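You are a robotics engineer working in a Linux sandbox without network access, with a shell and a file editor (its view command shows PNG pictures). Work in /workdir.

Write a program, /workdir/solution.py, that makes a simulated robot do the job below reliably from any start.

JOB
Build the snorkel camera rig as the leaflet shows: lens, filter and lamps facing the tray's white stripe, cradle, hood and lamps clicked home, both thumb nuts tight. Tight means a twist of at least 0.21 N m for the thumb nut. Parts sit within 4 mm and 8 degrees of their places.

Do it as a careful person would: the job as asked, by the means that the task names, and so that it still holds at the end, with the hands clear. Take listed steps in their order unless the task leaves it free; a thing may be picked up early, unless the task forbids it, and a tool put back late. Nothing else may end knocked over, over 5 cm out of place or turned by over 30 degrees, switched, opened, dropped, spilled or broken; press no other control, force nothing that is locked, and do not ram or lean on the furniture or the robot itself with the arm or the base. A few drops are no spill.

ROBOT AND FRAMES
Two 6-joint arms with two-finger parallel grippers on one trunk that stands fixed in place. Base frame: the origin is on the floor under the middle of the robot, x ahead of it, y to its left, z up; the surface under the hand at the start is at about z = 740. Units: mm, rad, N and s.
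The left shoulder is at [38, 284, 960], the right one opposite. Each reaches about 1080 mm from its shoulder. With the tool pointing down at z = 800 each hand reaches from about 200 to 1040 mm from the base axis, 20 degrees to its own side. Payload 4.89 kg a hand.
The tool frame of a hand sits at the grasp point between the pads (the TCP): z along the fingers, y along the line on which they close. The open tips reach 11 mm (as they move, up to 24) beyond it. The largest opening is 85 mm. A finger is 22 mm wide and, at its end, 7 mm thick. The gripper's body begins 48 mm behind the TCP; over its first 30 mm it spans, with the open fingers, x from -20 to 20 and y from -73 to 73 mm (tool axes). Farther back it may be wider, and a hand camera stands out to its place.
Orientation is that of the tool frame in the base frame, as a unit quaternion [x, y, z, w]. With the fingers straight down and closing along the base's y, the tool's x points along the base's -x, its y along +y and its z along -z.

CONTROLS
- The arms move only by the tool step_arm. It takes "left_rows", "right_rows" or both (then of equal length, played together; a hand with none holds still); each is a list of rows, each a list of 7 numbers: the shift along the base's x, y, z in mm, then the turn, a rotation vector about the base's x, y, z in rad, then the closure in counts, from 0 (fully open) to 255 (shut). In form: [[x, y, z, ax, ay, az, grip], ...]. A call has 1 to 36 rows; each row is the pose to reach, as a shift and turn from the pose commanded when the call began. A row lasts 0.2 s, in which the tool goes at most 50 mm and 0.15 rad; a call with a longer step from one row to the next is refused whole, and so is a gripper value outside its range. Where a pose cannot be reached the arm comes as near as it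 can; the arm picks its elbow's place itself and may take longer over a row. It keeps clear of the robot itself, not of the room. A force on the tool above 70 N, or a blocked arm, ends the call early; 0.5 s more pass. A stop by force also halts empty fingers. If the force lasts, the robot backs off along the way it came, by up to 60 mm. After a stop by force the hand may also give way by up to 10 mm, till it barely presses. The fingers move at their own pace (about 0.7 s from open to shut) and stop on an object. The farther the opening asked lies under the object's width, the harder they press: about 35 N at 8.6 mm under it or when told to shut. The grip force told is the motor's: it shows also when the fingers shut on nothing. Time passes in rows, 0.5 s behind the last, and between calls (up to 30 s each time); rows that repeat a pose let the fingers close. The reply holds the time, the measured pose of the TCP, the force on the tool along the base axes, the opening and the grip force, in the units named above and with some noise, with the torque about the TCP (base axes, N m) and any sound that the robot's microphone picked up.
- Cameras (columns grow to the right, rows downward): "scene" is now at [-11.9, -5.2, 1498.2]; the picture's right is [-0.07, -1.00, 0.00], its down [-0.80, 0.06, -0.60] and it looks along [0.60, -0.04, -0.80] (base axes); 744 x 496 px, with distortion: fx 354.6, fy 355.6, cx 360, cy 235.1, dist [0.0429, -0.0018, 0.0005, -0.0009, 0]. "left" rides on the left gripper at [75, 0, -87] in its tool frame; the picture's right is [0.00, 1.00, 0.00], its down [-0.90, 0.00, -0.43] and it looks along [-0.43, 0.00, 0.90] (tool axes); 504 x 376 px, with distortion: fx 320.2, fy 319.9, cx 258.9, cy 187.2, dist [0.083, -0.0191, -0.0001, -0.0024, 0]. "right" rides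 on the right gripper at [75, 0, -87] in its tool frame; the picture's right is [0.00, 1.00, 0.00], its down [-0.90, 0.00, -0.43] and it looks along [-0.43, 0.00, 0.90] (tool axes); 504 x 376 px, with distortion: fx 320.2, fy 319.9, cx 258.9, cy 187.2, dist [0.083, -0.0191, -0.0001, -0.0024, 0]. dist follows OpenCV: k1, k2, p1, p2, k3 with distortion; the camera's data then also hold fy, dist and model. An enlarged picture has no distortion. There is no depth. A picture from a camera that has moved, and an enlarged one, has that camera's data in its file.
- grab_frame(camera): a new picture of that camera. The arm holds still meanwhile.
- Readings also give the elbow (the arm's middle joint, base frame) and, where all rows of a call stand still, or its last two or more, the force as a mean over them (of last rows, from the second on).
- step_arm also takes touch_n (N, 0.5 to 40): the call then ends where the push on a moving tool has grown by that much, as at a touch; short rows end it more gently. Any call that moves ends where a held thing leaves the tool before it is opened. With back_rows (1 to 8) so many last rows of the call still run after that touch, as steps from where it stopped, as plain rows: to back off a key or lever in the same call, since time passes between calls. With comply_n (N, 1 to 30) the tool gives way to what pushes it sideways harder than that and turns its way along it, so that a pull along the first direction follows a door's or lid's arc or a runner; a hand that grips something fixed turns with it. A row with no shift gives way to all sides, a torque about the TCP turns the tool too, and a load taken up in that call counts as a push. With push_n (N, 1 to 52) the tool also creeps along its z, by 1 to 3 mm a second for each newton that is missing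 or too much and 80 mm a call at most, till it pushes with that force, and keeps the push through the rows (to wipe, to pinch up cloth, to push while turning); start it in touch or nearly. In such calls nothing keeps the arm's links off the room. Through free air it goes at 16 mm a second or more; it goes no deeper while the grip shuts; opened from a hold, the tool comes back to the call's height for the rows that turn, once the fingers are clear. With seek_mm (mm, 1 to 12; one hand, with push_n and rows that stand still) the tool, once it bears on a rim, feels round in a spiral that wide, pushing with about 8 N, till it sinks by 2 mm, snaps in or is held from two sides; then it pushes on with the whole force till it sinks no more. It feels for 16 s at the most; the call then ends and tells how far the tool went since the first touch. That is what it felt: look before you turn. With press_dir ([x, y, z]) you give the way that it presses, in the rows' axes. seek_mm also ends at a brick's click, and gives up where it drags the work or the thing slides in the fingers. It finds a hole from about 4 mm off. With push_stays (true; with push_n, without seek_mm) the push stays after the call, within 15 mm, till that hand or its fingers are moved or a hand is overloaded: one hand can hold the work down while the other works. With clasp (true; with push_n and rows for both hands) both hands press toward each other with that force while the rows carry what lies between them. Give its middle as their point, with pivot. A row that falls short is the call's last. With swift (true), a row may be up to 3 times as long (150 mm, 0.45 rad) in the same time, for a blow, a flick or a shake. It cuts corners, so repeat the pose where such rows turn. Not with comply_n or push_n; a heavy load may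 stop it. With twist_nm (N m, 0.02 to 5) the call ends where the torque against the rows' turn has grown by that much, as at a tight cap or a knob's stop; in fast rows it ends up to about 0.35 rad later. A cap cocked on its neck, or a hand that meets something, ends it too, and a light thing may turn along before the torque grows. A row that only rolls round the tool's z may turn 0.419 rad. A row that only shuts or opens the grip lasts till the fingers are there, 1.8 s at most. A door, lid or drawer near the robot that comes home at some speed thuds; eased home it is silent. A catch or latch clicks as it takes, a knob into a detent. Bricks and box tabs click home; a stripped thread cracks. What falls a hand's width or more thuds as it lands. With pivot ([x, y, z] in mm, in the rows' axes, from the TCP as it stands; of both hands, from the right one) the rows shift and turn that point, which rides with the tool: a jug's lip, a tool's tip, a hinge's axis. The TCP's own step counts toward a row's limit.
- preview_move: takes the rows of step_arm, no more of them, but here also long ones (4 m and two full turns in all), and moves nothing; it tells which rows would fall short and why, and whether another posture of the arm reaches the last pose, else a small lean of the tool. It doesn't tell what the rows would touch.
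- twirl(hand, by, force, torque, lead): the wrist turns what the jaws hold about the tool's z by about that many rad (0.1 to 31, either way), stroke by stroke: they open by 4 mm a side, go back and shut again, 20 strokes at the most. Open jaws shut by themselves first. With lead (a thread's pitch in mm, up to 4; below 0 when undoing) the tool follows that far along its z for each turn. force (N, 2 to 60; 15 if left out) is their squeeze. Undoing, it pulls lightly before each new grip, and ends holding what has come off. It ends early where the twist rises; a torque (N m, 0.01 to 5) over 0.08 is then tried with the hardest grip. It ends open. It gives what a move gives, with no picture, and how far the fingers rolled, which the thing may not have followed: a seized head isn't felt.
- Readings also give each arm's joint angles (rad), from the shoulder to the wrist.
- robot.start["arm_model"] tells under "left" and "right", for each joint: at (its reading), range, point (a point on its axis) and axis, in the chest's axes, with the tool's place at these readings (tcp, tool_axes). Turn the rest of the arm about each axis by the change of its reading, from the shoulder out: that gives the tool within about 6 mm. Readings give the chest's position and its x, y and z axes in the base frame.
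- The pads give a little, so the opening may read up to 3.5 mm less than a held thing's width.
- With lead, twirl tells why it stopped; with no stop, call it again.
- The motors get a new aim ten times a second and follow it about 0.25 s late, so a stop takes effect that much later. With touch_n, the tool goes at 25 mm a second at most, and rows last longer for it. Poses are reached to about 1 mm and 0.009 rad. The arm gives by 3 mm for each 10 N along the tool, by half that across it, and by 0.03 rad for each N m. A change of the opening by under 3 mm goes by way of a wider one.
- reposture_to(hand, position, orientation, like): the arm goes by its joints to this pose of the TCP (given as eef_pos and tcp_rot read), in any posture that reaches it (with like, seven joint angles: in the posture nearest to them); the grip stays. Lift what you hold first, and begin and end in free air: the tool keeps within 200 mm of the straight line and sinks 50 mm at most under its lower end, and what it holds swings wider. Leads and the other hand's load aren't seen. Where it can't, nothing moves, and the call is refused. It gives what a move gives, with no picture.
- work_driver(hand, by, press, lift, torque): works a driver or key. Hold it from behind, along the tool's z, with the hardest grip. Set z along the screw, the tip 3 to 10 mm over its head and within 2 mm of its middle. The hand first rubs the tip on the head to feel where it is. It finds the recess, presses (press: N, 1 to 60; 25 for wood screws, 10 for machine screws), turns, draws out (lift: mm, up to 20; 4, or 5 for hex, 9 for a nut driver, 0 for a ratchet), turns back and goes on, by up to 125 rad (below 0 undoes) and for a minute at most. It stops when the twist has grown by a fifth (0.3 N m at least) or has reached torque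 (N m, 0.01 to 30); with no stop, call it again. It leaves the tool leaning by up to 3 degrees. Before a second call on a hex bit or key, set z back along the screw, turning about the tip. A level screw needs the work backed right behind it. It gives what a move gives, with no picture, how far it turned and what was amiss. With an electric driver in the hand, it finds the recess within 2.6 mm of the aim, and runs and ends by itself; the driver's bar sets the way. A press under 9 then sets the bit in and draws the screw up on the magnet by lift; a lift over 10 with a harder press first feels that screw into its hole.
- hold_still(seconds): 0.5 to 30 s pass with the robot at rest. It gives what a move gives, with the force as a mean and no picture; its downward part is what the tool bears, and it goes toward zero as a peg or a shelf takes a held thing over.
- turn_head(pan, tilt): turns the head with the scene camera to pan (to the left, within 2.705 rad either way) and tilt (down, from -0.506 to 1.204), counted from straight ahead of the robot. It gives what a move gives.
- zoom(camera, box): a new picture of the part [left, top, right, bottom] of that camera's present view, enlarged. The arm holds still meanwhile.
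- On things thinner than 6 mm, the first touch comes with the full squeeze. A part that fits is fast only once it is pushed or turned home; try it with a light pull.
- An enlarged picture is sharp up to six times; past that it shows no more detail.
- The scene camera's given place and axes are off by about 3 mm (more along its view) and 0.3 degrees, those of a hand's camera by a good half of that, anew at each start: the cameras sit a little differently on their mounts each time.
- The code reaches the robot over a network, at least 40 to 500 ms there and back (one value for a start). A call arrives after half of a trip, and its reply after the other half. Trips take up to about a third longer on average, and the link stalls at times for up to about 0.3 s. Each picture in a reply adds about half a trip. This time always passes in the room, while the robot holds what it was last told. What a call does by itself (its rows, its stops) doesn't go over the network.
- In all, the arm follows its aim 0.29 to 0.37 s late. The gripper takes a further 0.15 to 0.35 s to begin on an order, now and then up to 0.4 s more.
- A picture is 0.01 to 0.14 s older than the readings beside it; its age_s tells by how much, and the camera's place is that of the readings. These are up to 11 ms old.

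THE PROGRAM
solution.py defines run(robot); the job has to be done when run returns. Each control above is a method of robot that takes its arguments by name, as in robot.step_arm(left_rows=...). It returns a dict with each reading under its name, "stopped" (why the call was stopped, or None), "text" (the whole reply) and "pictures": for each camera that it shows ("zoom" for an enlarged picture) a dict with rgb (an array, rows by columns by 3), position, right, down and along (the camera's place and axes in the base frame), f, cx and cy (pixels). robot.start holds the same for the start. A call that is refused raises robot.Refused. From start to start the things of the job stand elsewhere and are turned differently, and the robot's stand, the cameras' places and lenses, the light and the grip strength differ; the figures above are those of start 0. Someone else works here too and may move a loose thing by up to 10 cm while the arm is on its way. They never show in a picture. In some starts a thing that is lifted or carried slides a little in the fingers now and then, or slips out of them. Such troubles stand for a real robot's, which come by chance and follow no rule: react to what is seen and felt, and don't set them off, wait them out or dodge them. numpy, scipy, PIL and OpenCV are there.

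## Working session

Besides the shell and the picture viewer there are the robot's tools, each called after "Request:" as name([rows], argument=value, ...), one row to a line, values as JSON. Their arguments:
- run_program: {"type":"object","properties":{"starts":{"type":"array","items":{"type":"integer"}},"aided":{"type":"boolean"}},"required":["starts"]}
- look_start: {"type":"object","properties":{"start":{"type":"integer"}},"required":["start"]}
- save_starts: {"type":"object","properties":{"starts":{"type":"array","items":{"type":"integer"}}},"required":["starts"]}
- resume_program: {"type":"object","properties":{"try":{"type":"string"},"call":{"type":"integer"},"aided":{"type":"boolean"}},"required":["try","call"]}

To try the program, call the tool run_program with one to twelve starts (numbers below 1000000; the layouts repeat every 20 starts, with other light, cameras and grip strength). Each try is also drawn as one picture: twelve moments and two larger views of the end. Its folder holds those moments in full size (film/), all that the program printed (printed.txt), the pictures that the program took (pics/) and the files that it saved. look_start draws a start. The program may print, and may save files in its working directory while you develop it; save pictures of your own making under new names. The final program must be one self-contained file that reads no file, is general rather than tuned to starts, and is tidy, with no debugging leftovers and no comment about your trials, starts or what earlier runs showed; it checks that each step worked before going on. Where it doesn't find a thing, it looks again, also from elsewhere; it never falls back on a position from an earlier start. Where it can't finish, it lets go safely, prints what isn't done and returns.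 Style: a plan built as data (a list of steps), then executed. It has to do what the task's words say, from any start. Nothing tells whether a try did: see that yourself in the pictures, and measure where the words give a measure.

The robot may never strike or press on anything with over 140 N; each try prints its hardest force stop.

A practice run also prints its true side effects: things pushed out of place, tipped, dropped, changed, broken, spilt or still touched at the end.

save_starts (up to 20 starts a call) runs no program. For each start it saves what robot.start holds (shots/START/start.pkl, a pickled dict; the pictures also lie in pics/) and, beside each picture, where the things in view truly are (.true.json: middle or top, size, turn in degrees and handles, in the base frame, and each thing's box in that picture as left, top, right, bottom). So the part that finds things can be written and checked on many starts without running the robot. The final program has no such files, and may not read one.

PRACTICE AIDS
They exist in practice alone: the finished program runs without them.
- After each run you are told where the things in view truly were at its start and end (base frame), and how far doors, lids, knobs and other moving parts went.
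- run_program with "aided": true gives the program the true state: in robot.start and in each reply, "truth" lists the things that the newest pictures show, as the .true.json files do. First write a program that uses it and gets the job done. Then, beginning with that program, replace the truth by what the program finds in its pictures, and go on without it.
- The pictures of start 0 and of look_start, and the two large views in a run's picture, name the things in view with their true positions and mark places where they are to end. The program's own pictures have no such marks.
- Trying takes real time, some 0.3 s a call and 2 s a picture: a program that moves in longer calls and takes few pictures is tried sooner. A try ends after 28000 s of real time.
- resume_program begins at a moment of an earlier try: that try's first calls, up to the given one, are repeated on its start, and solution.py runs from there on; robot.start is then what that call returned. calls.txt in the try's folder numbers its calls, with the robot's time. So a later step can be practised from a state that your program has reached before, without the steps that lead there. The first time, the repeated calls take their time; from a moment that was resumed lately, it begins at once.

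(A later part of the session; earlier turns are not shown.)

```bash
cd /workdir && cat src/40_world.py src/41_grasps.py src/50_hand.py
```

```text
# ----------------------------------------------------------------------------
# What is known of the table, and the room that it leaves to the arms
# ----------------------------------------------------------------------------

CLEAR = 15.0    # least gap to any thing on the way
CRUISE = 85.0   # least height over the table on the way


@dataclass(eq=False)
class Thing:
    kind: str
    local: np.ndarray = None    # its pose in its carrier's frame; None while it is not found
    carrier: object = None      # the stand, the tray or a hand; None for the table
    doubt: float = 3.0          # how much extra room it is given
    studied: bool = False       # whether a close look has told which way it faces

    @property
    def shape(self):
        return SHAPES[self.kind]

    @property
    def place(self):
        if self.carrier is None:
            return self.local
        return None if self.carrier.place is None else self.carrier.place @ self.local

    def put(self, place, carrier=None):
        self.carrier, self.local = carrier, place if carrier is None else inverse(carrier.place) @ place


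class World:
    def __init__(self):
        self.level = 740.0
        self.outline = ConvexHull(grid((450, 800), (-450, 450))).equations
        self.leaflet, self.tray, self.stand = Thing("leaflet", doubt=4), Thing("tray"), Thing("stand", doubt=0)
        loose = ["hood", "cradle", "camera"] + [kind for kind in ("lamp", "float", "grip", "weight", "nut") for _ in range(2)]
        self.things = [self.leaflet, self.tray, Thing("bar"), self.stand, *map(Thing, loose),
                       *[Thing(kind, slot, self.stand, 0) for kind, slot in SLOTS.items()]]

    def known(self, *but):
        return [thing for thing in self.things if thing.place is not None and thing not in but]

    def carried_by(self, carrier):
        return [thing for thing in self.things if thing.carrier is carrier]

    def loose(self, kind):
        return [thing for thing in self.things if thing.kind == kind and thing.carrier is not self.tray]

    def whole(self, thing):
        """The shape of a thing with all that it carries."""
        extra = [solid.moved(part.local) for part in self.carried_by(thing) for solid in part.shape.solids]
        return Shape(*thing.shape.solids, *extra) if extra else thing.shape

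    def inland(self, points):
        """How far inside the table's edge these points lie."""
        return -(points[:, :2] @ self.outline[:, :2].T + self.outline[:, 2]).max(1)

    def free_spots(self, part, count):
        """Places where a part can be set down, those in easy reach of both hands first."""
        spots = grid(np.arange(380, 800, 30.0), np.arange(-390, 391, 30.0), [self.level])
        taken = np.vstack([apply(thing.place, thing.shape.cloud)[:, :2] for thing in self.known(part)])
        free = np.minimum(cKDTree(taken).query(spots[:, :2])[0], self.inland(spots)) - part.shape.radius
        cost = np.where(free > 25, norm(spots[:, :2] - (540, 0)) - 3 * free.clip(0, 80), np.inf)
        chosen = []
        while len(chosen) < count and cost.min() < np.inf:
            chosen.append(spots[cost.argmin()])
            cost[norm(spots - chosen[-1]) < 70] = np.inf
        return chosen


def glide(side, A, B, step=45.0, turn=0.14):
    """Poses from A (left out) to B along a straight line, turning the way that the wrist allows."""
    first, last = Posture(side, A), Posture(side, B)
    roughly = last.roll + last.swing - first.roll - first.swing
    spin = roughly + wrap(np.arctan2(*B[1::-1, 1]) - np.arctan2(*A[1::-1, 1]) - roughly)
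    rest = turn_between(A, pose(turn=-spin * Z) @ B)
    count = int(max(norm(B[:3, 3] - A[:3, 3]) / step, np.hypot(abs(spin) + abs(rest[2]), norm(rest[:2])) / turn)) + 1
    poses = []
    for share in np.arange(1, count + 1) / count:
        T = pose(turn=share * spin * Z) @ pose(turn=share * rest) @ A
        T[:3, 3] = A[:3, 3] + share * (B[:3, 3] - A[:3, 3])
        poses.append(T)
    return poses


class Space:
    """Tells where one hand can be, with the thing that it holds, if any, as (shape, pose in the tool frame)."""

    def __init__(self, side, world, *but):
        self.side, self.level = side, world.level
        things = world.known(*but)
        self.points = np.vstack([np.zeros((0, 3))] + [apply(thing.place, thing.shape.cloud) for thing in things])
        self.doubt = np.repeat([thing.doubt for thing in things], [len(thing.shape.cloud) for thing in things])

    def gap(self, shape, T):
        local = apply(inverse(T), self.points)
        near = ((local > shape.low - 45) & (local < shape.high + 45)).all(1)
        return (shape.distance(local[near]) - self.doubt[near]).min(initial=30)

    def room(self, T, opening, load=None):
        """The least gap between the hand and the things, up to 30 mm; under zero if the arm can't be there."""
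        posture = Posture(self.side, T)
        if posture.spare < 0:
            return posture.spare
        gaps = [self.gap(hand_shape(round(opening)), T), apply(T, LENS_BOX.corners)[:, 2].min() - self.level - 5]
        if load:
            gaps.append(self.gap(load[0], T @ load[1]))
        for a, b, radius in posture.limbs:
            near = self.points[:, 2] > min(a[2], b[2]) - radius - 45
            out = self.points[near] - a
            out -= (out @ (b - a) / norm(b - a) ** 2).clip(0, 1)[:, None] * (b - a)
            gaps.append((norm(out) - self.doubt[near] - radius).min(initial=min(a[2], b[2]) - radius - self.level - 10))
        return min(gaps)

    def height(self, T, opening, load=None):
        corners = [apply(T, hand_shape(round(opening)).corners)] + ([apply(T @ load[1], load[0].corners)] if load else [])
        return np.vstack(corners)[:, 2].min() - self.level

    def hover(self, T, rise, opening, load=None):
        """The lowest pose, at least that far over T, from which the hand may travel; None if there is none."""
        rise = max(rise, CRUISE - self.height(T, opening, load))
        for above in (shifted(T, (rise + more) * Z) for more in range(0, 121, 20)):
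            room = self.room(above, opening, load)
            if room >= CLEAR or room < 0:
                return above if room > 0 else None
        return None

    def effort(self, T, rise, openings, load):
        """How awkward it is to come straight down to T and to work there; infinite if it can't be done."""
        opening, room = max(openings), min(self.room(T, opening) for opening in openings)
        above = self.hover(T, rise, opening, load) if room > 0.3 else None
        if above is None:
            return np.inf
        room = min(room, *[self.room(T + share * (above - T), opening) for share in (0.15, 0.35, 0.65)])
        spare = min(Posture(self.side, T).spare, Posture(self.side, above).spare)
        return 8 / (min(room, 25) + 3) + 25 / (spare + 10) + 0.1 * abs(Posture(self.side, T).roll) if room > 0.3 else np.inf

    def route(self, start, goal, opening, load=None):
        """The corners of a free way from start to goal."""
        ends = (start, goal)
        gap = max(min(CLEAR, *[self.room(T, opening, load) for T in ends]) - 3, 0)
        height = min(CRUISE, *[self.height(T, opening, load) for T in ends]) - 3

        def free(A, B):
            return all(self.room(T, opening, load) >= gap and self.height(T, opening, load) >= height
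                       for T in glide(self.side, A, B, 25, 0.12))

        def raised(T, top, inward):
            towards = unit(np.array([60 - T[0, 3], 420 * SIDES[self.side] - T[1, 3], 0]))
            return shifted(T, max(top - T[2, 3], 0) * Z + inward * towards)

        if free(start, goal):
            return [goal]
        for inward, top in itertools.product((0, 50, 130, -80), self.level + np.array([200, 250, 300, 370])):
            A, B = (raised(T, top, inward) for T in ends)
            middle = (A[:3, 3] + B[:3, 3]) / 2
            detours = [[]] + [[frame(middle, *T[:3, :3].T) for T in ends]]
            for corners in ([A, *detour, B, goal] for detour in detours):
                if all(map(free, [start] + corners, corners)):
                    return [T for before, T in zip([start] + corners, corners) if not np.allclose(before, T)]
        raise Trouble(f"the {self.side} hand has no free way")

    def vantage(self, target, distance, yaw, tilt, opening, load=None):
        """A pose from which the hand's camera faces the target, about as asked; None if there is none."""
        changes = grid(np.radians(np.arange(-180, 180, 20)), (0, -0.25, -0.5), (0, 40, 90, 160))
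        for turn, dip, farther in changes[np.argsort(abs(changes) @ (1, 1.5, 0.005), kind="stable")]:
            T = tool_pose(target, yaw + turn, max(tilt + dip, -0.7))
            T = shifted(T, target - apply(T @ LENS_MOUNT, (distance + farther) * Z))
            if (Posture(self.side, T).spare > 15 and self.height(T, opening, load) >= CRUISE
                    and self.room(T, opening, load) >= 25):
                return T
        return None
# ----------------------------------------------------------------------------
# Grasps
# ----------------------------------------------------------------------------

@dataclass(frozen=True, eq=False)
class Grasp:
    tool: np.ndarray    # the tool's pose in the part's frame
    width: float
    play: float         # least gap between each open finger and the part
    cost: float
    seats: bool         # whether the part can be seated from this grasp

    @property
    def opening(self):
        return self.width + 2 * self.play

    @property
    def parting(self):
        """The opening at which the part is let go."""
        return self.width + 8


def pinch(width, floor, yaws, tilts, at=(0, 0), play=3, cost=0.0, seats=True):
    """Grasps with the pads' lowest corner at the height `floor`; yaws and tilts in degrees, the best tilt first."""
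    grasps = []
    for yaw, tilt in itertools.product(np.radians(yaws), np.radians(tilts)):
        side = 1 if tilt <= 0 else -1
        T = tool_pose((0, 0, 0), yaw, tilt)
        corner = (*at, floor) - pose(turn=yaw * Z)[:3, 0] * side * 11 * np.cos(tilt) * (1 - abs(tilt) / (np.pi / 4))
        T = shifted(T, corner - apply(T, (11 * side, 0, fingertip(width))))
        grasps.append(Grasp(T, width, play, cost + 2.5 * abs(tilt - np.radians(tilts[0])), seats))
    return grasps


ACROSS_X, ACROSS_Y, TILTS = (90, -90), (0, 180), (0, 15, -15, 30, -30)
GRASPS = {
    "cradle": pinch(39.6, 11.5, ACROSS_Y, TILTS),
    "camera": pinch(58.4, 20, ACROSS_X, TILTS) + pinch(30.1, 20, ACROSS_Y, TILTS, (0, 0.55), cost=1, seats=False),
    "insert": pinch(31.2, 24, ACROSS_Y, TILTS, (3, 0)),
    "hood": pinch(47.4, 28, ACROSS_Y, (0, 10, -10), (RAIL_X, 0))
    + pinch(54.8, 20, ACROSS_Y, (-30, -20), (RAIL_X, -3.6), cost=1, seats=False),
    "filter": pinch(3, 46.5, ACROSS_Y, TILTS, play=7),
    "weight": pinch(42, 1.5, (0,), (-39,)) + pinch(42, 1.5, (0,), (0, -20), seats=False),
    "grip": pinch(29, 46, (0,), (-39,)) + pinch(29, 46, (0,), (0, -20), seats=False),
    "bar": pinch(28, 1.5, (180,), (0, 12, -12), (42, 0)) + pinch(28, 1.5, (180,), (0, 12, -12), (75, 0), cost=1)
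    + pinch(28, 1.5, (0,), (0, -20, -35), cost=1, seats=False),
    "float": pinch(52, 8, (0,), (0, -20, -39)),
    "nut": pinch(30, 1.5, (0,), (0,)) + pinch(30, 1.5, (0,), (-20, -39), cost=1, seats=False),
    "lamp": pinch(35.6, 24, ACROSS_X, TILTS) + pinch(46, 20, ACROSS_Y, TILTS, (0, -2), cost=1, seats=False),
}


def handiest(space, kind, place, held, rise, openings):
    """Of the part's poses that are as good as `place`, the one that a hand holding it so works at best, with the effort."""
    places = [place @ pose(turn=turn * Z) for turn in SAME.get(kind, (0,))]
    efforts = [space.effort(T @ inverse(held), rise, openings, (SHAPES[kind], held)) for T in places]
    return min(efforts), places[np.argmin(efforts)]
# ----------------------------------------------------------------------------
# The hands
# ----------------------------------------------------------------------------

class Link:
    """The robot, with its newest readings."""

    def __init__(self, robot):
        self.robot, self.readings, self.heard = robot, dict(robot.start), ""

    def call(self, control, **arguments):
        try:
            reply = getattr(self.robot, control)(**arguments)
        except self.robot.Refused as refusal:
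            raise Trouble(f"{control} was refused: {refusal}") from refusal
        self.readings.update(reply)
        self.heard += " " + str(reply.get("heard", ""))
        return reply

    def zoom(self, camera, low, high):
        """An enlarged picture of what the camera sees between these slopes (right and down over along)."""
        lens = self.robot.start["pictures"][camera]
        box = (np.array([low, high]) * lens["f"] + (lens["cx"], lens["cy"])).clip(0, lens["rgb"].shape[1::-1])
        return self.call("zoom", camera=camera, box=[round(edge) for edge in box.flat])["pictures"]["zoom"]


class Hand:
    def __init__(self, link, world, side):
        self.link, self.world, self.side = link, world, side
        self.opening = 85.0         # as last asked
        self.grasp = None
        self.mount = np.eye(4)      # the camera's true pose in the frame of its told one
        self.offset = np.zeros(3)   # from this arm's idea of the base frame to the one that both share
        self.biases = []            # of the TCP's readings, against the camera's told places
        self.slack = np.zeros(3)    # from the TCP to its commanded place: the joints move in small jumps
        self.stops = 0              # how many readings that is the mean of

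    @property
    def reading(self):
        readings = self.link.readings
        return pose(readings[self.side + "_eef_pos"], Rotation.from_quat(readings[self.side + "_tcp_rot"]).as_rotvec())

    @property
    def place(self):
        return shifted(self.reading, self.offset + (np.mean(self.biases[-8:], 0) if self.biases else 0))

    @property
    def width(self):
        return self.link.readings[self.side + "_gripper_width"]

    @property
    def held(self):
        return next(iter(self.world.carried_by(self)), None)

    @property
    def bulk(self):
        """The opening and the load, as a Space takes them."""
        return (self.width, (self.held.shape, self.held.local)) if self.held else (max(self.width, self.opening), None)

    @property
    def space(self):
        return Space(self.side, self.world, self.held)

    def follow(self, poses, **options):
        """Takes the tool through these poses; tells whether something stopped it."""
        closure = int(np.clip(round(255 * (1 - self.opening / 85)), 0, 255))
        while poses:
            here = shifted(self.place, self.slack)
            count = 36 if all(norm(turn_between(here, T)) < 2.8 for T in poses[:36]) else 18
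            now, poses = poses[:count], poses[count:]
            rows = [[*map(float, T[:3, 3] - here[:3, 3]), *map(float, turn_between(here, T)), closure] for T in now]
            stopped = self.link.call("step_arm", **{self.side + "_rows": rows}, **options)["stopped"]
            miss = (now[-1] - self.place)[:3, 3] * (1, 1, 0)
            steady = norm(rows[-1][:3]) < 60 and norm(miss) < 2.5 and "seek_mm" not in options
            self.stops = min(self.stops + 1, 4) if steady else 0
            self.slack = miss * (1 - 1 / max(self.stops, 1))
            self.check_hold()
            if stopped:
                return True
        return False

    def check_hold(self):
        part = self.held
        if part and self.width < max(self.grasp.width - 8, 0.4 * self.grasp.width):
            part.put(None)
            raise Trouble(f"the {part.kind} is no longer in the {self.side} hand")

    def move(self, goal, step=45.0, rest=0, **options):
        return self.follow(glide(self.side, self.place, goal, step) + [goal] * rest, **options)

    def go(self, goal, step=45.0):
        """A straight move through free air."""
        for _ in range(2):
            if self.move(goal, step, rest=1):
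                break
            if norm(self.place[:3, 3] - goal[:3, 3]) < 6 and norm(turn_between(self.place, goal)) < 0.05:
                return
        raise Trouble(f"the {self.side} hand did not get to its goal")

    def travel(self, goal):
        for corner in self.space.route(self.place, goal, *self.bulk):
            self.go(corner)

    def centre(self, goal, tolerance):
        """Repeats a small move until the TCP stands that near to the goal's vertical."""
        for _ in range(8):
            self.stops, self.slack = 0, np.zeros(3)
            self.follow([goal])
            if norm((self.place - goal)[:2, 3]) < tolerance:
                return

    def stay(self, rows=1, **options):
        return self.follow([shifted(self.place, self.slack)] * rows, **options)

    def grip(self, opening):
        self.opening = opening
        self.stay()

    def press(self, force, **options):
        """Pushes straight down; with seek_mm it feels round for the way in."""
        self.stay(3 if options else 10, push_n=force, press_dir=[0, 0, -1], **options)

    def tug(self):
        """Pulls up lightly; tells whether the held part is fast."""
        return self.move(shifted(self.place, 6 * Z), 0.8, touch_n=4)

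    def rise(self, by=0.0):
        """Straight up, to where the hand may travel."""
        above = self.space.hover(self.place, by, *self.bulk)
        self.go(shifted(self.place, by * Z) if above is None else above, 25)

    def park(self):
        goal = tool_pose((400, 600 * SIDES[self.side], 1080), 0)
        if not np.allclose(self.place, goal, atol=np.array([0.1, 0.1, 0.1, 20])):
            self.travel(goal)

    def look(self, points=None):
        """A view from the hand's camera: all of it, or the part round these points."""
        low, high = np.array([-1.0, -1.0]), np.array([1.0, 1.0])
        if points is not None:
            local = apply(inverse(self.place @ LENS_MOUNT), points)
            slopes = (local[:, :2] / local[:, 2:].clip(1)).clip((-0.75, -0.57), (0.75, 0.57))
            half = max(*(np.ptp(slopes, axis=0) / 2 + 0.08) / (4, 3), 0.07) * np.array([4, 3])
            low, high = (slopes.min(0) + slopes.max(0)) / 2 + [-half, half]
        view = View(self.link.zoom(self.side, low, high), self.mount)
        self.biases.append((view.told @ inverse(LENS_MOUNT) - self.reading)[:3, 3])
        view.camera = shifted(view.camera, self.offset)
        view.fixtures = [(jaws(round(self.width)), self.place)]
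        return view
```

```bash
cd /workdir && cat src/60_sight.py
```

```text
# ----------------------------------------------------------------------------
# Looking
# ----------------------------------------------------------------------------

LEVEL_MOVE = np.array([1, 1, 0, 0, 0, 0.02])
SLIDE = frame((0, 0, 0), Z, X, Y)   # the pads' plane, as the xy-plane of a frame in the tool
MOUNT_DOUBT = [2, 2, 2, 0.004, 0.004, 0.004]
POSTURE_DOUBT = [0.3, 0.3, 0.3, 0.0015, 0.0015, 0.0015]    # how far an arm stands off its readings


def distance_moved(shape, A, B):
    return norm(apply(A, shape.corners) - apply(B, shape.corners)).max()


class Sight:
    def __init__(self, link, world, hands):
        self.link, self.world, self.hands = link, world, hands
        self.scene_mount = np.eye(4)
        self.table_colour = {}

    def colours(self, camera, view, others):
        """The view's colours, less the pixels of the robot and of these other things."""
        view.blockers = [(thing.shape, thing.place) for thing in others]
        uv = grid(*[np.linspace(0, n - 1, 40) for n in view.size])
        points = view.at_height(uv, self.world.level)
        bare = (self.world.inland(points) > 10) & ~view.blocked(points)
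        if bare.sum() > 150 or camera not in self.table_colour:
            self.table_colour[camera] = np.median(np.log(sample(view.rgb, uv[bare] if bare.any() else uv) + 12), 0)
        colours = Colours(view, self.table_colour[camera])
        for shape, T in view.fixtures + view.blockers:
            colours.cover(shape, T)
        return colours

    def search(self, colours, thing, shape):
        """Where a thing stands, anywhere on the table in this view; None if it doesn't show."""
        if thing is self.world.leaflet:
            foot = colours.foot_of_print(self.world.level)
            facing = pose(foot, -np.pi / 2 * Z) @ pose(-shape.low[1] * Y)
            return best(colours.judge(shape, [trace(colours.view, shape, facing, 70, 0.5)]))
        turn = 0 if SAME.get(thing.kind) is ALL_ROUND else np.pi
        judged = []
        for spot in colours.spots(shape, self.world.level + shape.middle[2], 4 if turn else 8):
            T = pose((*spot[:2], self.world.level))
            if self.world.inland(T[None, :3, 3])[0] > -10:
                judged += colours.judge(shape, colours.guesses(shape, T, max(12, 0.6 * shape.radius), turn))
        return best(judged)

    def survey(self):
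        """Finds all that stands on the table with the scene camera."""
        world = self.world
        for hand in self.hands:
            hand.park()
        self.link.call("turn_head", pan=0.0, tilt=0.92)
        quarters = itertools.product([(-0.8, 0.02), (-0.02, 0.8)], [(-0.55, 0.0), (-0.04, 0.51)])
        view = View(stitch([self.link.zoom("scene", *zip(*quarter)) for quarter in quarters]), self.scene_mount)
        colours = self.colours("scene", view, [])
        for hand in self.hands:
            posture = Posture(hand.side, hand.place)
            colours.open[view.shadow(posture.shoulder + posture.limbs)] = 0
        rim = colours.rim_of_table()
        world.outline = ConvexHull(view.at_height(rim, world.level)[:, :2]).equations
        table = cv2.fillConvexPoly(np.zeros_like(colours.open), rim, 1)

        shapes = {thing: world.whole(thing) for thing in world.carried_by(None)}
        for stayed in (True, False, False):
            for thing, shape in list(shapes.items()):
                if stayed:
                    place = best(colours.judge(shape, [] if thing.place is None else [thing.place]))
                else:
                    place, thing.studied = self.search(colours, thing, shape), False
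                thing.put(place)
                if place is not None:
                    colours.cover(shape, place)
                    view.blockers.append((shapes.pop(thing), place))
                if thing is world.leaflet and (place is not None or not stayed):
                    colours.open &= table
        return view

    def sweep(self, thing):
        """Looks for a thing with the hands' cameras, all over the table."""
        world, shape = self.world, self.world.whole(thing)
        for hand in self.hands:
            for x, y in ((450, 130), (450, 420), (720, 420), (950, 380), (720, 130), (950, 130)):
                target = np.array([x, y * SIDES[hand.side], world.level])
                if self.face(hand, target, 420, Posture(hand.side, tool_pose(target, 0)).swing, -0.1):
                    others = world.known(thing, *world.carried_by(thing))
                    thing.put(self.search(self.colours(hand.side, hand.look(), others), thing, shape))
                    if thing.place is not None:
                        return
        raise Trouble(f"no {thing.kind} is to be seen")

    def face(self, hand, target, distance, yaw, tilt=0.0):
        """Takes a hand's camera to where it faces the target; tells whether there is such a place."""
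        goal = hand.space.vantage(target, distance, yaw, tilt, *hand.bulk)
        if goal is not None:
            self.make_way(hand)
            hand.travel(goal)
        return goal is not None

    def make_way(self, hand):
        for other in self.hands:
            if other is not hand:
                other.park()

    def locate(self, hand, thing, turn=0.2):
        """Finds a thing on the table in a new view of the hand's camera; gives that view."""
        view, shape = hand.look(), self.world.whole(thing)
        colours = self.colours(hand.side, view, self.world.known(thing, *self.world.carried_by(thing)))
        turn = 0 if SAME.get(thing.kind) is ALL_ROUND else turn
        place = best(colours.judge(shape, colours.guesses(shape, thing.place, 20, turn)))
        if place is None:
            place, thing.studied = self.search(colours, thing, shape), False
        thing.put(None if place is None else settle(view, shape, place, LEVEL_MOVE, (0.6, 0.35))[0])
        if place is None:
            raise Trouble(f"the {thing.kind} is not where it was")
        return view

    def locate_part(self, hand, part):
        """The same for a part, which may be in the stand."""
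        view = self.locate(hand, part.carrier or part)
        if part.carrier:
            view.blockers = [(thing.shape, thing.place) for thing in self.world.known(part)]
            part.put(settle(view, part.shape, part.place, LEVEL_MOVE / 2, (1.2, 0.7, 0.4))[0], part.carrier)

    def confirm(self, hand, thing):
        """Makes sure that a thing on the table has stayed where it was located."""
        place, found = self.refit(hand.look(), thing, LEVEL_MOVE, (1.2, 0.7, 0.4))
        stayed = found > 0.35 and distance_moved(thing.shape, place, thing.place) < 3
        thing.put(place if stayed else None)
        if not stayed:
            raise Trouble(f"the {thing.kind} has moved")

    def study(self, part):
        """Looks at a part's front or back, which tells for sure which way it faces."""
        hand = self.nearer_hand(part.place)
        swing = Posture(hand.side, tool_pose(part.place[:3, 3], 0)).swing
        yaw = swing + wrap(2 * (heading(part.place) + np.pi / 2 - swing)) / 2
        if self.face(hand, apply(part.place, part.shape.middle), 230, yaw, -0.3):
            self.locate(hand, part, np.pi)
        part.studied = True

    def nearer_hand(self, T):
        return min(self.hands, key=lambda hand: abs(T[1, 3] - 420 * SIDES[hand.side]))

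    def gauge(self, hand):
        """Finds how a hand's camera sits, from its fingers and the tray seen from all round; gives the tray's pose."""
        tray, views = self.world.tray, []
        for yaw, tilt, distance in ((-1.9, 0.1, 280), (0, -0.35, 330), (1.9, 0.1, 280)):
            swing = Posture(hand.side, tool_pose(tray.place[:3, 3], 0)).swing
            if self.face(hand, tray.place[:3, 3] + 50 * Z, distance, swing + yaw, tilt):
                views.append(self.locate(hand, tray, 0.1))
        fingers, pads = hand.look(), {side: pad(hand.width, side) for side in (-1, 1)}
        fingers.fixtures = []

        def unpack(x):
            return pose(x[:3], x[3:6]), tray.place @ pose(x[6:9], x[9] * Z)

        def sightings(x):
            mount, place = unpack(x)
            return ([(view, tray.shape, inverse(view.told @ mount @ pose(*error)) @ place)
                     for view, error in zip(views, x[11:].reshape(-1, 2, 3))]
                    + 3 * [(fingers, pads[side], inverse(LENS_MOUNT @ mount) @ pose(side * x[10] * Y)) for side in pads])

        x, found = fit(sightings, MOUNT_DOUBT + [3, 3, 2, 0.02, 0.15] + POSTURE_DOUBT * len(views), (3.5, 2.5, 1.6, 1, 0.6, 0.4, 0.3))
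        if found < 0.5:
            raise Trouble(f"the views of the {hand.side} camera don't agree")
        hand.mount, place = unpack(x)
        return place

    def calibrate(self, scene):
        """Brings the three cameras and both arms into one frame."""
        world, tray = self.world, self.world.tray
        first, places = tray.place, [self.gauge(hand) for hand in self.hands]
        place = np.mean(places, 0)
        place = pose(place[:3, 3], heading(place) * Z)
        for hand, seen in zip(self.hands, places):
            hand.offset = (place - seen)[:3, 3]
        error = (place - first)[:3, 3] * (norm((place - first)[:3, 3]) < 25 or Z)
        self.scene_mount = inverse(scene.told) @ shifted(scene.camera, error)
        for thing in world.carried_by(None):
            if thing.place is not None:
                thing.put(shifted(thing.place, error))
        tray.put(place)
        world.level, tray.doubt = place[2, 3], 0

    def refit(self, view, thing, sigma, spreads):
        """A known thing's pose as this view shows it, and the share of its edges found."""
        view.blockers = [(other.shape, other.place) for other in self.world.known(thing) if other.kind != "hood"]
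        return settle(view, thing.shape, thing.place, sigma, spreads)

    def measure_tray(self, hand):
        """Finds the tray anew from above; gives the view."""
        tray = self.world.tray
        now = np.arctan2(*hand.place[1::-1, 1]) - np.pi / 2
        if not self.face(hand, tray.place[:3, 3] + 70 * Z, 310, now + wrap(2 * (heading(tray.place) + np.pi / 2 - now)) / 2):
            raise Trouble("the tray can't be looked at")
        view = hand.look()
        place, found = self.refit(view, tray, 3 * LEVEL_MOVE, (2.5, 1.6, 1.0, 0.6, 0.4))
        if found < 0.55:
            view = self.locate(hand, tray)
            place, found = self.refit(view, tray, LEVEL_MOVE, (1.0, 0.6, 0.4))
        tray.put(place)
        return view

    def aim(self, hand, holder):
        """The tray's pose as a hand sees it from over a seat, or that which the seat's holder implies; None if it has moved."""
        view, tray = hand.look(), self.world.tray
        place, found = self.refit(view, tray, (0.6, 0.6, 0.4, 0, 0, 0.003), (1.6, 1.0, 0.6, 0.4))
        if found < 0.3:
            return None
        if holder:
            seen, found = self.refit(view, holder, (0.7, 0.7, 0, 0, 0, 0.01), (1.2, 0.8, 0.5, 0.35))
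            if found > 0.4:
                return seen @ inverse(holder.local)
        return place

    def is_seated(self, view, part):
        place, found = self.refit(view, part, (1, 1, 1, 0, 0, 0.02), (1.6, 1.0, 0.6))
        return found > 0.3 and distance_moved(part.shape, place, part.place) < 4

    def measure_hold(self, hand):
        """Finds how the held part sits between the fingers."""
        part = hand.held
        view = hand.look(apply(part.place, part.shape.corners))
        pads = hand.place @ SLIDE
        loose, firm = (5, 5, 0.5, 0.01, 0.01, 0.15), (0.4, 0.3, 0.2, 0.005, 0.005, 0.005)
        starts = [part.place] + self.colours(hand.side, view, []).guesses(part.shape, part.place, 14, 0.6, pads)
        slipped = [settle(view, part.shape, T, loose, (1.6, 0.9, 0.5, 0.3), pads) for T in starts]
        stayed = settle(view, part.shape, part.place, firm, (0.9, 0.5, 0.3), pads)
        place, found = max([stayed] + slipped, key=lambda option: option[1] - min(0.03 * distance_moved(part.shape, option[0], part.place), 0.12))
        if found < 0.3:
            raise Trouble(f"the {part.kind} doesn't show in the {hand.side} hand")
        part.put(place, hand)
```

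```bash
cd /workdir && cat src/70_work.py src/80_plan.py; cat dev/extra.py
```

```text
# ----------------------------------------------------------------------------
# Handling the parts
# ----------------------------------------------------------------------------

OVER_RIM = 18.0     # how far over its first rim a part is brought before it is lined up
BY_RELAY = 25.0     # the effort that is counted for setting a part down on the way
TIGHT = 0.3         # N m


@dataclass(frozen=True)
class Step:
    kind: str
    seats: tuple    # in the tray's frame; every part faces the same way as the tray
    rims: tuple     # heights at which the part may catch on its way down
    finish: str     # "rest", "click" or "screw"
    holder: str = ""    # the mounted part that has the seat, if it has play on the tray


@dataclass
class Choice:
    effort: float
    hand: Hand = None
    grasp: Grasp = None
    place: np.ndarray = None    # the part's pose, of those that are the same to it, that the grasp refers to


def least(choices):
    return min(choices, key=lambda choice: choice.effort, default=Choice(np.inf))


class Builder:
    def __init__(self, robot):
        self.link, self.world = Link(robot), World()
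        self.hands = [Hand(self.link, self.world, side) for side in SIDES]
        self.sight = Sight(self.link, self.world, self.hands)

    # Choosing

    def reaches(self, part, place, rise=0.0, seating=False):
        """For each hand and grasp, the handiest way to work at the part when it has this pose."""
        choices = {}
        for hand in self.hands:
            space = Space(hand.side, self.world, part)
            for grasp in GRASPS[part.kind]:
                if grasp.seats or not seating:
                    openings = (grasp.parting, grasp.width) if seating else (grasp.opening,)
                    effort, turned = handiest(space, part.kind, place, inverse(grasp.tool), rise, openings)
                    if effort < np.inf:
                        choices[hand, grasp] = Choice(effort + grasp.cost, hand, grasp, turned)
        return choices

    def seatings(self, part, step, seat):
        return self.reaches(part, self.world.tray.place @ pose(seat), step.rims[0] - seat[2] + OVER_RIM, True)

    @staticmethod
    def direct(picks, seatings):
        return least(replace(picks[key], effort=picks[key].effort + seatings[key].effort) for key in picks if key in seatings)

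    def choose(self, step, seats):
        """Which part goes to which seat next, and how it is picked up."""
        parts = self.world.loose(step.kind)
        for part in parts:
            if part.place is None:
                self.sight.sweep(part.carrier or part)
        picks = {part: self.reaches(part, part.place) for part in parts}
        seatings = {seat: self.seatings(parts[0], step, seat) for seat in seats}
        ways = {(part, seat): self.direct(picks[part], seatings[seat]) for part in parts for seat in seats}
        pairs = min((list(zip(order, seats)) for order in itertools.permutations(parts)),
                    key=lambda pairs: sum(min(ways[pair].effort, BY_RELAY) for pair in pairs))
        part, seat = min(pairs, key=lambda pair: ways[pair].effort)
        return part, seat, ways[part, seat], picks[part], seatings[seat]

    def stopovers(self, part):
        """Where a part can be set down: in its slot of the stand, or upright on free spots of the table."""
        if part.kind in SLOTS:
            return [] if self.world.stand.place is None else [self.world.stand.place @ SLOTS[part.kind]]
        spots = [pose(spot) for spot in self.world.free_spots(part, 5)]
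        turns = [0.0] if SAME.get(part.kind) is ALL_ROUND else np.arange(8) * np.pi / 4
        return [spot @ pose(turn=turn * Z) for spot in spots for turn in turns]

    def relay(self, part, picks, seatings):
        """Moves a part to where it can be picked up for its seat."""
        options = []
        for place in self.stopovers(part) if part.carrier is None else []:
            there = self.reaches(part, place)
            pick = self.direct(picks, there)
            options.append((pick.effort + self.direct(there, seatings).effort, pick, place))
        effort, pick, place = min(options, key=lambda option: option[0], default=(np.inf, None, None))
        if effort == np.inf:
            raise Trouble(f"there is no way to bring the {part.kind} to its seat")
        self.pick(part, pick)
        self.set_down(pick.hand, [place])

    # Picking up and setting down

    def approach(self, hand, part, goal):
        hand.move(goal, 10, touch_n=7)
        if hand.place[2, 3] > goal[2, 3] + 3:
            (part.carrier or part).put(None)
            raise Trouble(f"the fingers met something on their way down to the {part.kind}")

    def pick(self, part, choice):
        hand, grasp = choice.hand, choice.grasp
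        load = (part.shape, inverse(grasp.tool))
        part.put(choice.place, part.carrier)
        space = Space(hand.side, self.world, part)
        goal = part.place @ grasp.tool
        roomy = [opening for opening in grasp.opening + np.array([4, 10]) if opening <= 85 and space.room(goal, opening) > 3]
        hand.opening = max(roomy, default=grasp.opening)
        above = space.hover(goal, 0, grasp.opening, load)
        self.sight.make_way(hand)
        hand.travel(above)
        self.sight.locate_part(hand, part)
        goal = part.place @ grasp.tool
        if (norm(part.place[:3, 3] - choice.place[:3, 3]) > 20
                or Space(hand.side, self.world, part).effort(goal, 0, [grasp.opening], load) == np.inf):
            raise Trouble(f"the {part.kind} has moved")

        depth = apply(part.place, part.shape.corners)[:, 2].max() - self.world.level - space.height(goal, hand.opening)
        hand.go(shifted(goal, (above[2, 3] - goal[2, 3]) * Z))
        self.approach(hand, part, shifted(goal, (depth + 8) * Z))
        self.sight.confirm(hand, part.carrier or part)
        goal = part.place @ grasp.tool
        self.approach(hand, part, goal)
        hand.follow([goal])
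        hand.grip(0)
        if not max(grasp.width - 5, grasp.width / 2) < hand.width < grasp.width + 3:
            (part.carrier or part).put(None)
            hand.grip(max(hand.width, grasp.width) + 8)
            raise Trouble(f"the fingers did not close on the {part.kind}")
        # The pads centre the part between them and square it up.
        off = inverse(hand.place) @ goal
        part.put(hand.place @ pose(off[:3, 3] * (1, 0, 1), turn_between(np.eye(4), off) * Y) @ load[1], hand)
        hand.grasp = grasp
        hand.rise(30)

    def bring(self, hand, places, rise):
        """Carries the held part to a hover over the handiest of these poses, and sees how it is held; gives that pose."""
        part, space = hand.held, hand.space
        effort, place = min((handiest(space, part.kind, place, part.local, rise, [hand.grasp.parting]) for place in places),
                            key=lambda option: option[0], default=(np.inf, None))
        if effort == np.inf:
            raise Trouble(f"the {hand.side} hand can't put the {part.kind} there")
        hand.travel(space.hover(place @ inverse(part.local), rise, *hand.bulk))
        self.sight.measure_hold(hand)
        return place

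    def let_go(self, hand, place, carrier=None):
        hand.held.doubt = 0 if carrier else Thing.doubt
        hand.held.put(place, carrier)
        hand.grip(hand.grasp.parting)

    def set_down(self, hand, places):
        stand = self.world.stand if hand.held.kind in SLOTS else None
        place = self.bring(hand, places, 0)
        self.link.heard = ""
        self.lower(hand, place, [stand.shape.high[2]] if stand else [])
        self.let_go(hand, place, stand)
        hand.rise(30)

    # Seating

    def lower(self, hand, place, rims):
        """Lowers the held part towards a pose until it bears on something other than a rim."""
        part, goal, seat = hand.held, place @ inverse(hand.held.local), place[2, 3]
        rims = [self.world.level + rim for rim in rims]
        hand.go(shifted(goal, (hand.place[2, 3] - goal[2, 3]) * Z))
        ends = [rim + above for rim in rims for above in (7, 3)] + [seat - 4]
        rubbed = np.inf
        while True:
            heights = [part.place[2, 3]]
            end = max([end for end in ends if end < heights[0] - 2.5], default=seat - 4)
            while heights[-1] > end:
                slow = any(-4 < heights[-1] - rim < 7 for rim in rims + [seat])
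                heights.append(max(heights[-1] - (2 if slow else 5), end))
            if not hand.follow([shifted(goal, (height - seat) * Z) for height in heights[1:]], touch_n=5) and end > seat:
                continue
            height = part.place[2, 3]
            caught = [rim for rim in rims if abs(rim - height) < 2.3]
            if "snap" in self.link.heard or height < seat + 1.5 or height > rubbed - 2:
                return
            if caught:
                rims.remove(caught[0])
                hand.press(6, seek_mm=2.5)
                if not seat + 1.5 < part.place[2, 3] < caught[0] - 2.3:
                    return
            else:
                rubbed = height
            goal = shifted(goal, (part.place - place)[:3, 3] * (1, 1, 0))

    def rest(self, hand, place):
        return abs(hand.held.place[2, 3] - place[2, 3]) < 2.3

    def click(self, hand, place):
        for force in (10, 20):
            if "snap" not in self.link.heard and hand.held.place[2, 3] < place[2, 3] + 17:
                hand.press(force)
        return "snap" in self.link.heard or (self.rest(hand, place) and hand.tug())

    def screw(self, hand, place):
        nut = hand.held
        if nut.place[2, 3] > place[2, 3] + 12:
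            return False
        hand.press(4)
        on_axis = shifted(place, (nut.place[2, 3] - place[2, 3]) * Z) @ hand.grasp.tool
        self.let_go(hand, nut.place, self.world.tray)
        hand.centre(on_axis, 0.4)
        for _ in range(7):
            stopped = self.link.call("twirl", hand=hand.side, by=22, force=15, torque=TIGHT, lead=1.0)["stopped"]
            hand.opening = max(hand.width, hand.grasp.parting)
            if stopped and "torque" in stopped:
                return True
        raise Trouble("the nut does not get tight")

    def seat(self, hand, step, seat):
        """Puts the held part on its seat and lets go."""
        part, tray, rise = hand.held, self.world.tray, step.rims[0] - seat[2] + OVER_RIM
        holder = next((thing for thing in self.world.carried_by(tray) if thing.kind == step.holder), None)
        for _ in range(3):
            local = inverse(tray.place) @ self.bring(hand, [tray.place @ pose(seat)], rise)
            seen = self.sight.aim(hand, holder)
            if seen is not None:
                self.link.heard = ""
                self.lower(hand, seen @ local, step.rims)
                if getattr(self, step.finish)(hand, seen @ local):
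                    if hand.held:
                        self.let_go(hand, part.place, tray)
                    part.local = local
                    hand.rise(30)
                    return
                hand.rise(rise - part.place[2, 3] + (seen @ local)[2, 3])
            self.sight.measure_tray(hand)
        raise Trouble(f"the {part.kind} does not go onto its seat")

    # The steps

    def prepare(self):
        scene = self.sight.survey()
        for thing in (self.world.leaflet, self.world.tray):
            if thing.place is None:
                self.sight.sweep(thing)
        self.sight.calibrate(scene)

    def free_seats(self, step):
        taken = [part.local[:3, 3] for part in self.world.carried_by(self.world.tray) if part.kind == step.kind]
        return [seat for seat in step.seats if all(norm(seat - place) > 20 for place in taken)]

    def mount(self, step):
        """Mounts one part of this step."""
        for part in self.world.loose(step.kind):
            if part.kind not in SAME and part.carrier is None and part.place is not None and not part.studied:
                self.sight.study(part)
        part, seat, choice, picks, seatings = self.choose(step, self.free_seats(step))
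        if choice.effort > BY_RELAY:
            self.relay(part, picks, seatings)
            return
        self.pick(part, choice)
        self.seat(choice.hand, step, seat)
        if not self.sight.is_seated(self.sight.measure_tray(choice.hand), part):
            print(f"the {part.kind} doesn't show at its seat")

    def recover(self):
        """Gets the hands free and clear, and looks for whatever is lost."""
        for hand in self.hands:
            hand.rise()
            if hand.held:
                self.set_down(hand, self.stopovers(hand.held))
        if len(self.world.known()) < len(self.world.things):
            self.sight.survey()
            if self.world.tray.place is None:
                self.sight.sweep(self.world.tray)
            self.sight.measure_tray(self.sight.nearer_hand(self.world.tray.place))

    def do(self, step):
        troubles = 0
        for _ in range(12):
            if not self.free_seats(step) or troubles == 4:
                break
            try:
                if troubles:
                    self.recover()
                self.mount(step)
                troubles = 0
            except Trouble as trouble:
                print(f"{step.kind}: {trouble}")
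                troubles += 1
        if self.free_seats(step):
            raise Trouble(f"giving up on the {step.kind}")

    def withdraw(self):
        for hand in self.hands:
            with suppress(Trouble):
                hand.rise()
                if hand.held:
                    self.set_down(hand, self.stopovers(hand.held))
            with suppress(Trouble):
                hand.park()
# ----------------------------------------------------------------------------
# The plan, in the leaflet's order
# ----------------------------------------------------------------------------

def on_posts(kind, height, finish="rest"):
    return Step(kind, tuple((x, 0, height) for x in both(POST_X)), tuple(rim for rim in POST_RIMS if rim > height), finish)


POST_RIMS = (POST_TOP, 136.0)   # the post's end, and the shoulder under its thread
PLAN = [
    Step("cradle", ((0, 0, DECK),), (18.6,), "click"),
    Step("camera", ((-6.5, 0, 24),), (38,), "rest"),
    Step("insert", ((32.3, 0, 24),), (38,), "rest"),
    Step("hood", ((0, 0, 24),), (66, 38), "click"),
    Step("filter", ((RAIL_X, -26.4, 29),), (72.7, 66), "rest", holder="hood"),
    on_posts("weight", DECK),
    on_posts("grip", 26),
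    Step("bar", ((0, 0, 98),), POST_RIMS, "rest"),
    on_posts("float", 108),
    on_posts("nut", 136, "screw"),
    on_posts("lamp", 155, "click"),
]


def run(robot):
    builder, left = Builder(robot), list(PLAN)
    try:
        builder.prepare()
        while left:
            builder.do(left[0])
            print("done:", left.pop(0).kind)
    except Trouble as trouble:
        print(f"stopped: {trouble}. Not done: {', '.join(step.kind for step in left)}")
    finally:
        builder.withdraw()
import resource as _res, sys as _sys, pickle as _pickle, time as _time, traceback as _tb
_log = open('log.txt', 'w'); _B = []; _n = [0]; _print = print
def _say(*a): _print(*a, file=_log, flush=True)
def print(*a): _say('###', *a); _print(*a) if not str(a[0]).startswith('done') else None
def _r(v, n=1): return np.round(np.asarray(v, float), n).tolist()
_call = Link.call
def _call2(self, control, **k):
    r = _call(self, control, **k); _n[0] += 1
    if control in ('step_arm', 'twirl', 'hold_still'):
        s = k.get('hand') or ('left' if 'left_rows' in k else 'right'); h = [x for x in _B[0].hands if x.side == s][0]
        o = {a: b for a, b in k.items() if not a.endswith('rows') and a not in ('press_dir', 'hand')}
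        ex = {a: b for a, b in r.items() if a in ('heard', 'fingers rolled', 'strokes') or 'first touch' in a}
        t = _B[0].world.tray.place; part = ''
        known = ('clock', 'left', 'right', 'chest', 'head ', 'heard', 'stopped', 'the left tool went', 'the right tool went'); odd = [l for l in r['text'].split('\n') if l and not l.startswith(known)]
        if odd: _say('   ??', odd)
        if h.held and t is not None: part = '%s@%s' % (h.held.kind, _r((inverse(t) @ h.held.place)[:3, 3], 2))
        _say('  %d %.0fs %s n%d' % (_n[0], r['clock'], s[0], len(k.get(s + '_rows', []))), _r(r[s + '_eef_pos']), 'F', _r(r[s + '_ft_force'], 0), 'w', r[s + '_gripper_width'], part, o or '', 'TOUCH' if 'as much as was asked' in (r['stopped'] or '') else (r['stopped'] or '')[:200], ex or '')
    return r
Link.call = _call2
_look = Hand.look; _why = ['']
def _look2(self, points=None):
    v = _look(self, points); W = self.world
    st = [(t.kind, t.place, getattr(t.carrier, 'kind', getattr(t.carrier, 'side', None))) for t in W.things]
    _pickle.dump(dict(why=_why[0], side=self.side, rgb=v.rgb.astype(np.uint8), f=v.f, centre=v.centre, told=v.told, mount=self.mount, offset=self.offset, tool=self.place, width=self.width, things=st, level=W.level, outline=W.outline, truth=self.link.readings.get('truth')), open('v%04d.pkl' % _n[0], 'wb'))
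    _say('  %d look %s bias' % (_n[0], _why[0]), _r(self.biases[-1])); return v
Hand.look = _look2
_settle = settle; _quiet = [0]
def settle(view, shape, T, sigma, spreads, about=None):
    P, f = _settle(view, shape, T, sigma, spreads, about)
    if not _quiet[0]:
        A = T if about is None else about
        _say('     settle', [k for k, s in SHAPES.items() if s is shape], 'd', _r(A[:3, :3].T @ (P - T)[:3, 3], 2), _r(A[:3, :3].T @ turn_between(T, P), 3), 'share %.2f' % f, 's', sigma[0])
    return P, f
def _wrap(cls, name, quiet=0):
    f = getattr(cls, name)
    def g(self, *a, **k):
        d = [getattr(x, 'kind', getattr(x, 'side', '')) for x in a if isinstance(x, (Thing, Hand, Step))]
        _why[0] = name; _quiet[0] += quiet
        if cls is not Colours: _say('>', name, *d, '[%dMB cpu %.0f]' % (_res.getrusage(0).ru_maxrss/1024, _time.process_time()), *['%s tilt %.0f effort %.1f' % (x.hand.side, np.degrees(np.arcsin(x.grasp.tool[2, 0])), x.effort) for x in a if isinstance(x, Choice)])
        try: r = f(self, *a, **k)
        finally: _quiet[0] -= quiet
        if name == 'survey': _say('   ', [(t.kind, None if t.place is None else _r([*t.place[:3, 3], np.degrees(heading(t.place))], 0)) for t in self.world.things])
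        if name == 'calibrate': _say('   ', [_r(h.offset, 2) + _r(h.mount[:3, 3], 2) + _r(turn_between(np.eye(4), h.mount), 4) for h in self.hands], _r(self.world.tray.place[:3, 3], 2))
        if name == 'locate': _say('    at', _r([*a[1].place[:3, 3], np.degrees(heading(a[1].place))]))
        return r
    setattr(cls, name, g)
for _m in 'survey sweep locate study calibrate measure_tray aim is_seated measure_hold confirm'.split(): _wrap(Sight, _m)
for _m in 'pick relay set_down seat recover withdraw'.split(): _wrap(Builder, _m)
_wrap(Colours, 'judge', 1)
_init = Builder.__init__
def _init2(self, robot): _init(self, robot); _B.append(self)
Builder.__init__ = _init2
_screw = Builder.screw; _tested = []
def _screw2(self, hand, place):
    ok = _screw(self, hand, place)
    if ok and not _tested:
        _tested.append(1); keep = hand.opening; hand.grip(0); T0 = hand.place; t0 = np.array(self.link.readings[hand.side + '_ft_torque'])
        for k in range(22):
            r = _call(self.link, 'step_arm', **{hand.side + '_rows': [[0, 0, 0, 0, 0, -0.015, 255]] * 3})
            tz = r[hand.side + '_ft_torque'][2]
            _say('   TORQUE', round(turn_between(T0, hand.place)[2], 3), tz, r[hand.side + '_ft_force'], r[hand.side + '_gripper_width'], r.get('heard', ''))
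            if abs(tz) > 0.42: break
        hand.grip(keep)
    return ok
Builder.screw = _screw2
_run = run
def run(robot):
    t = _time.time()
    try: _run(robot)
    except BaseException: _say(_tb.format_exc()); raise
    finally: _say('real %.0f s' % (_time.time() - t))
```

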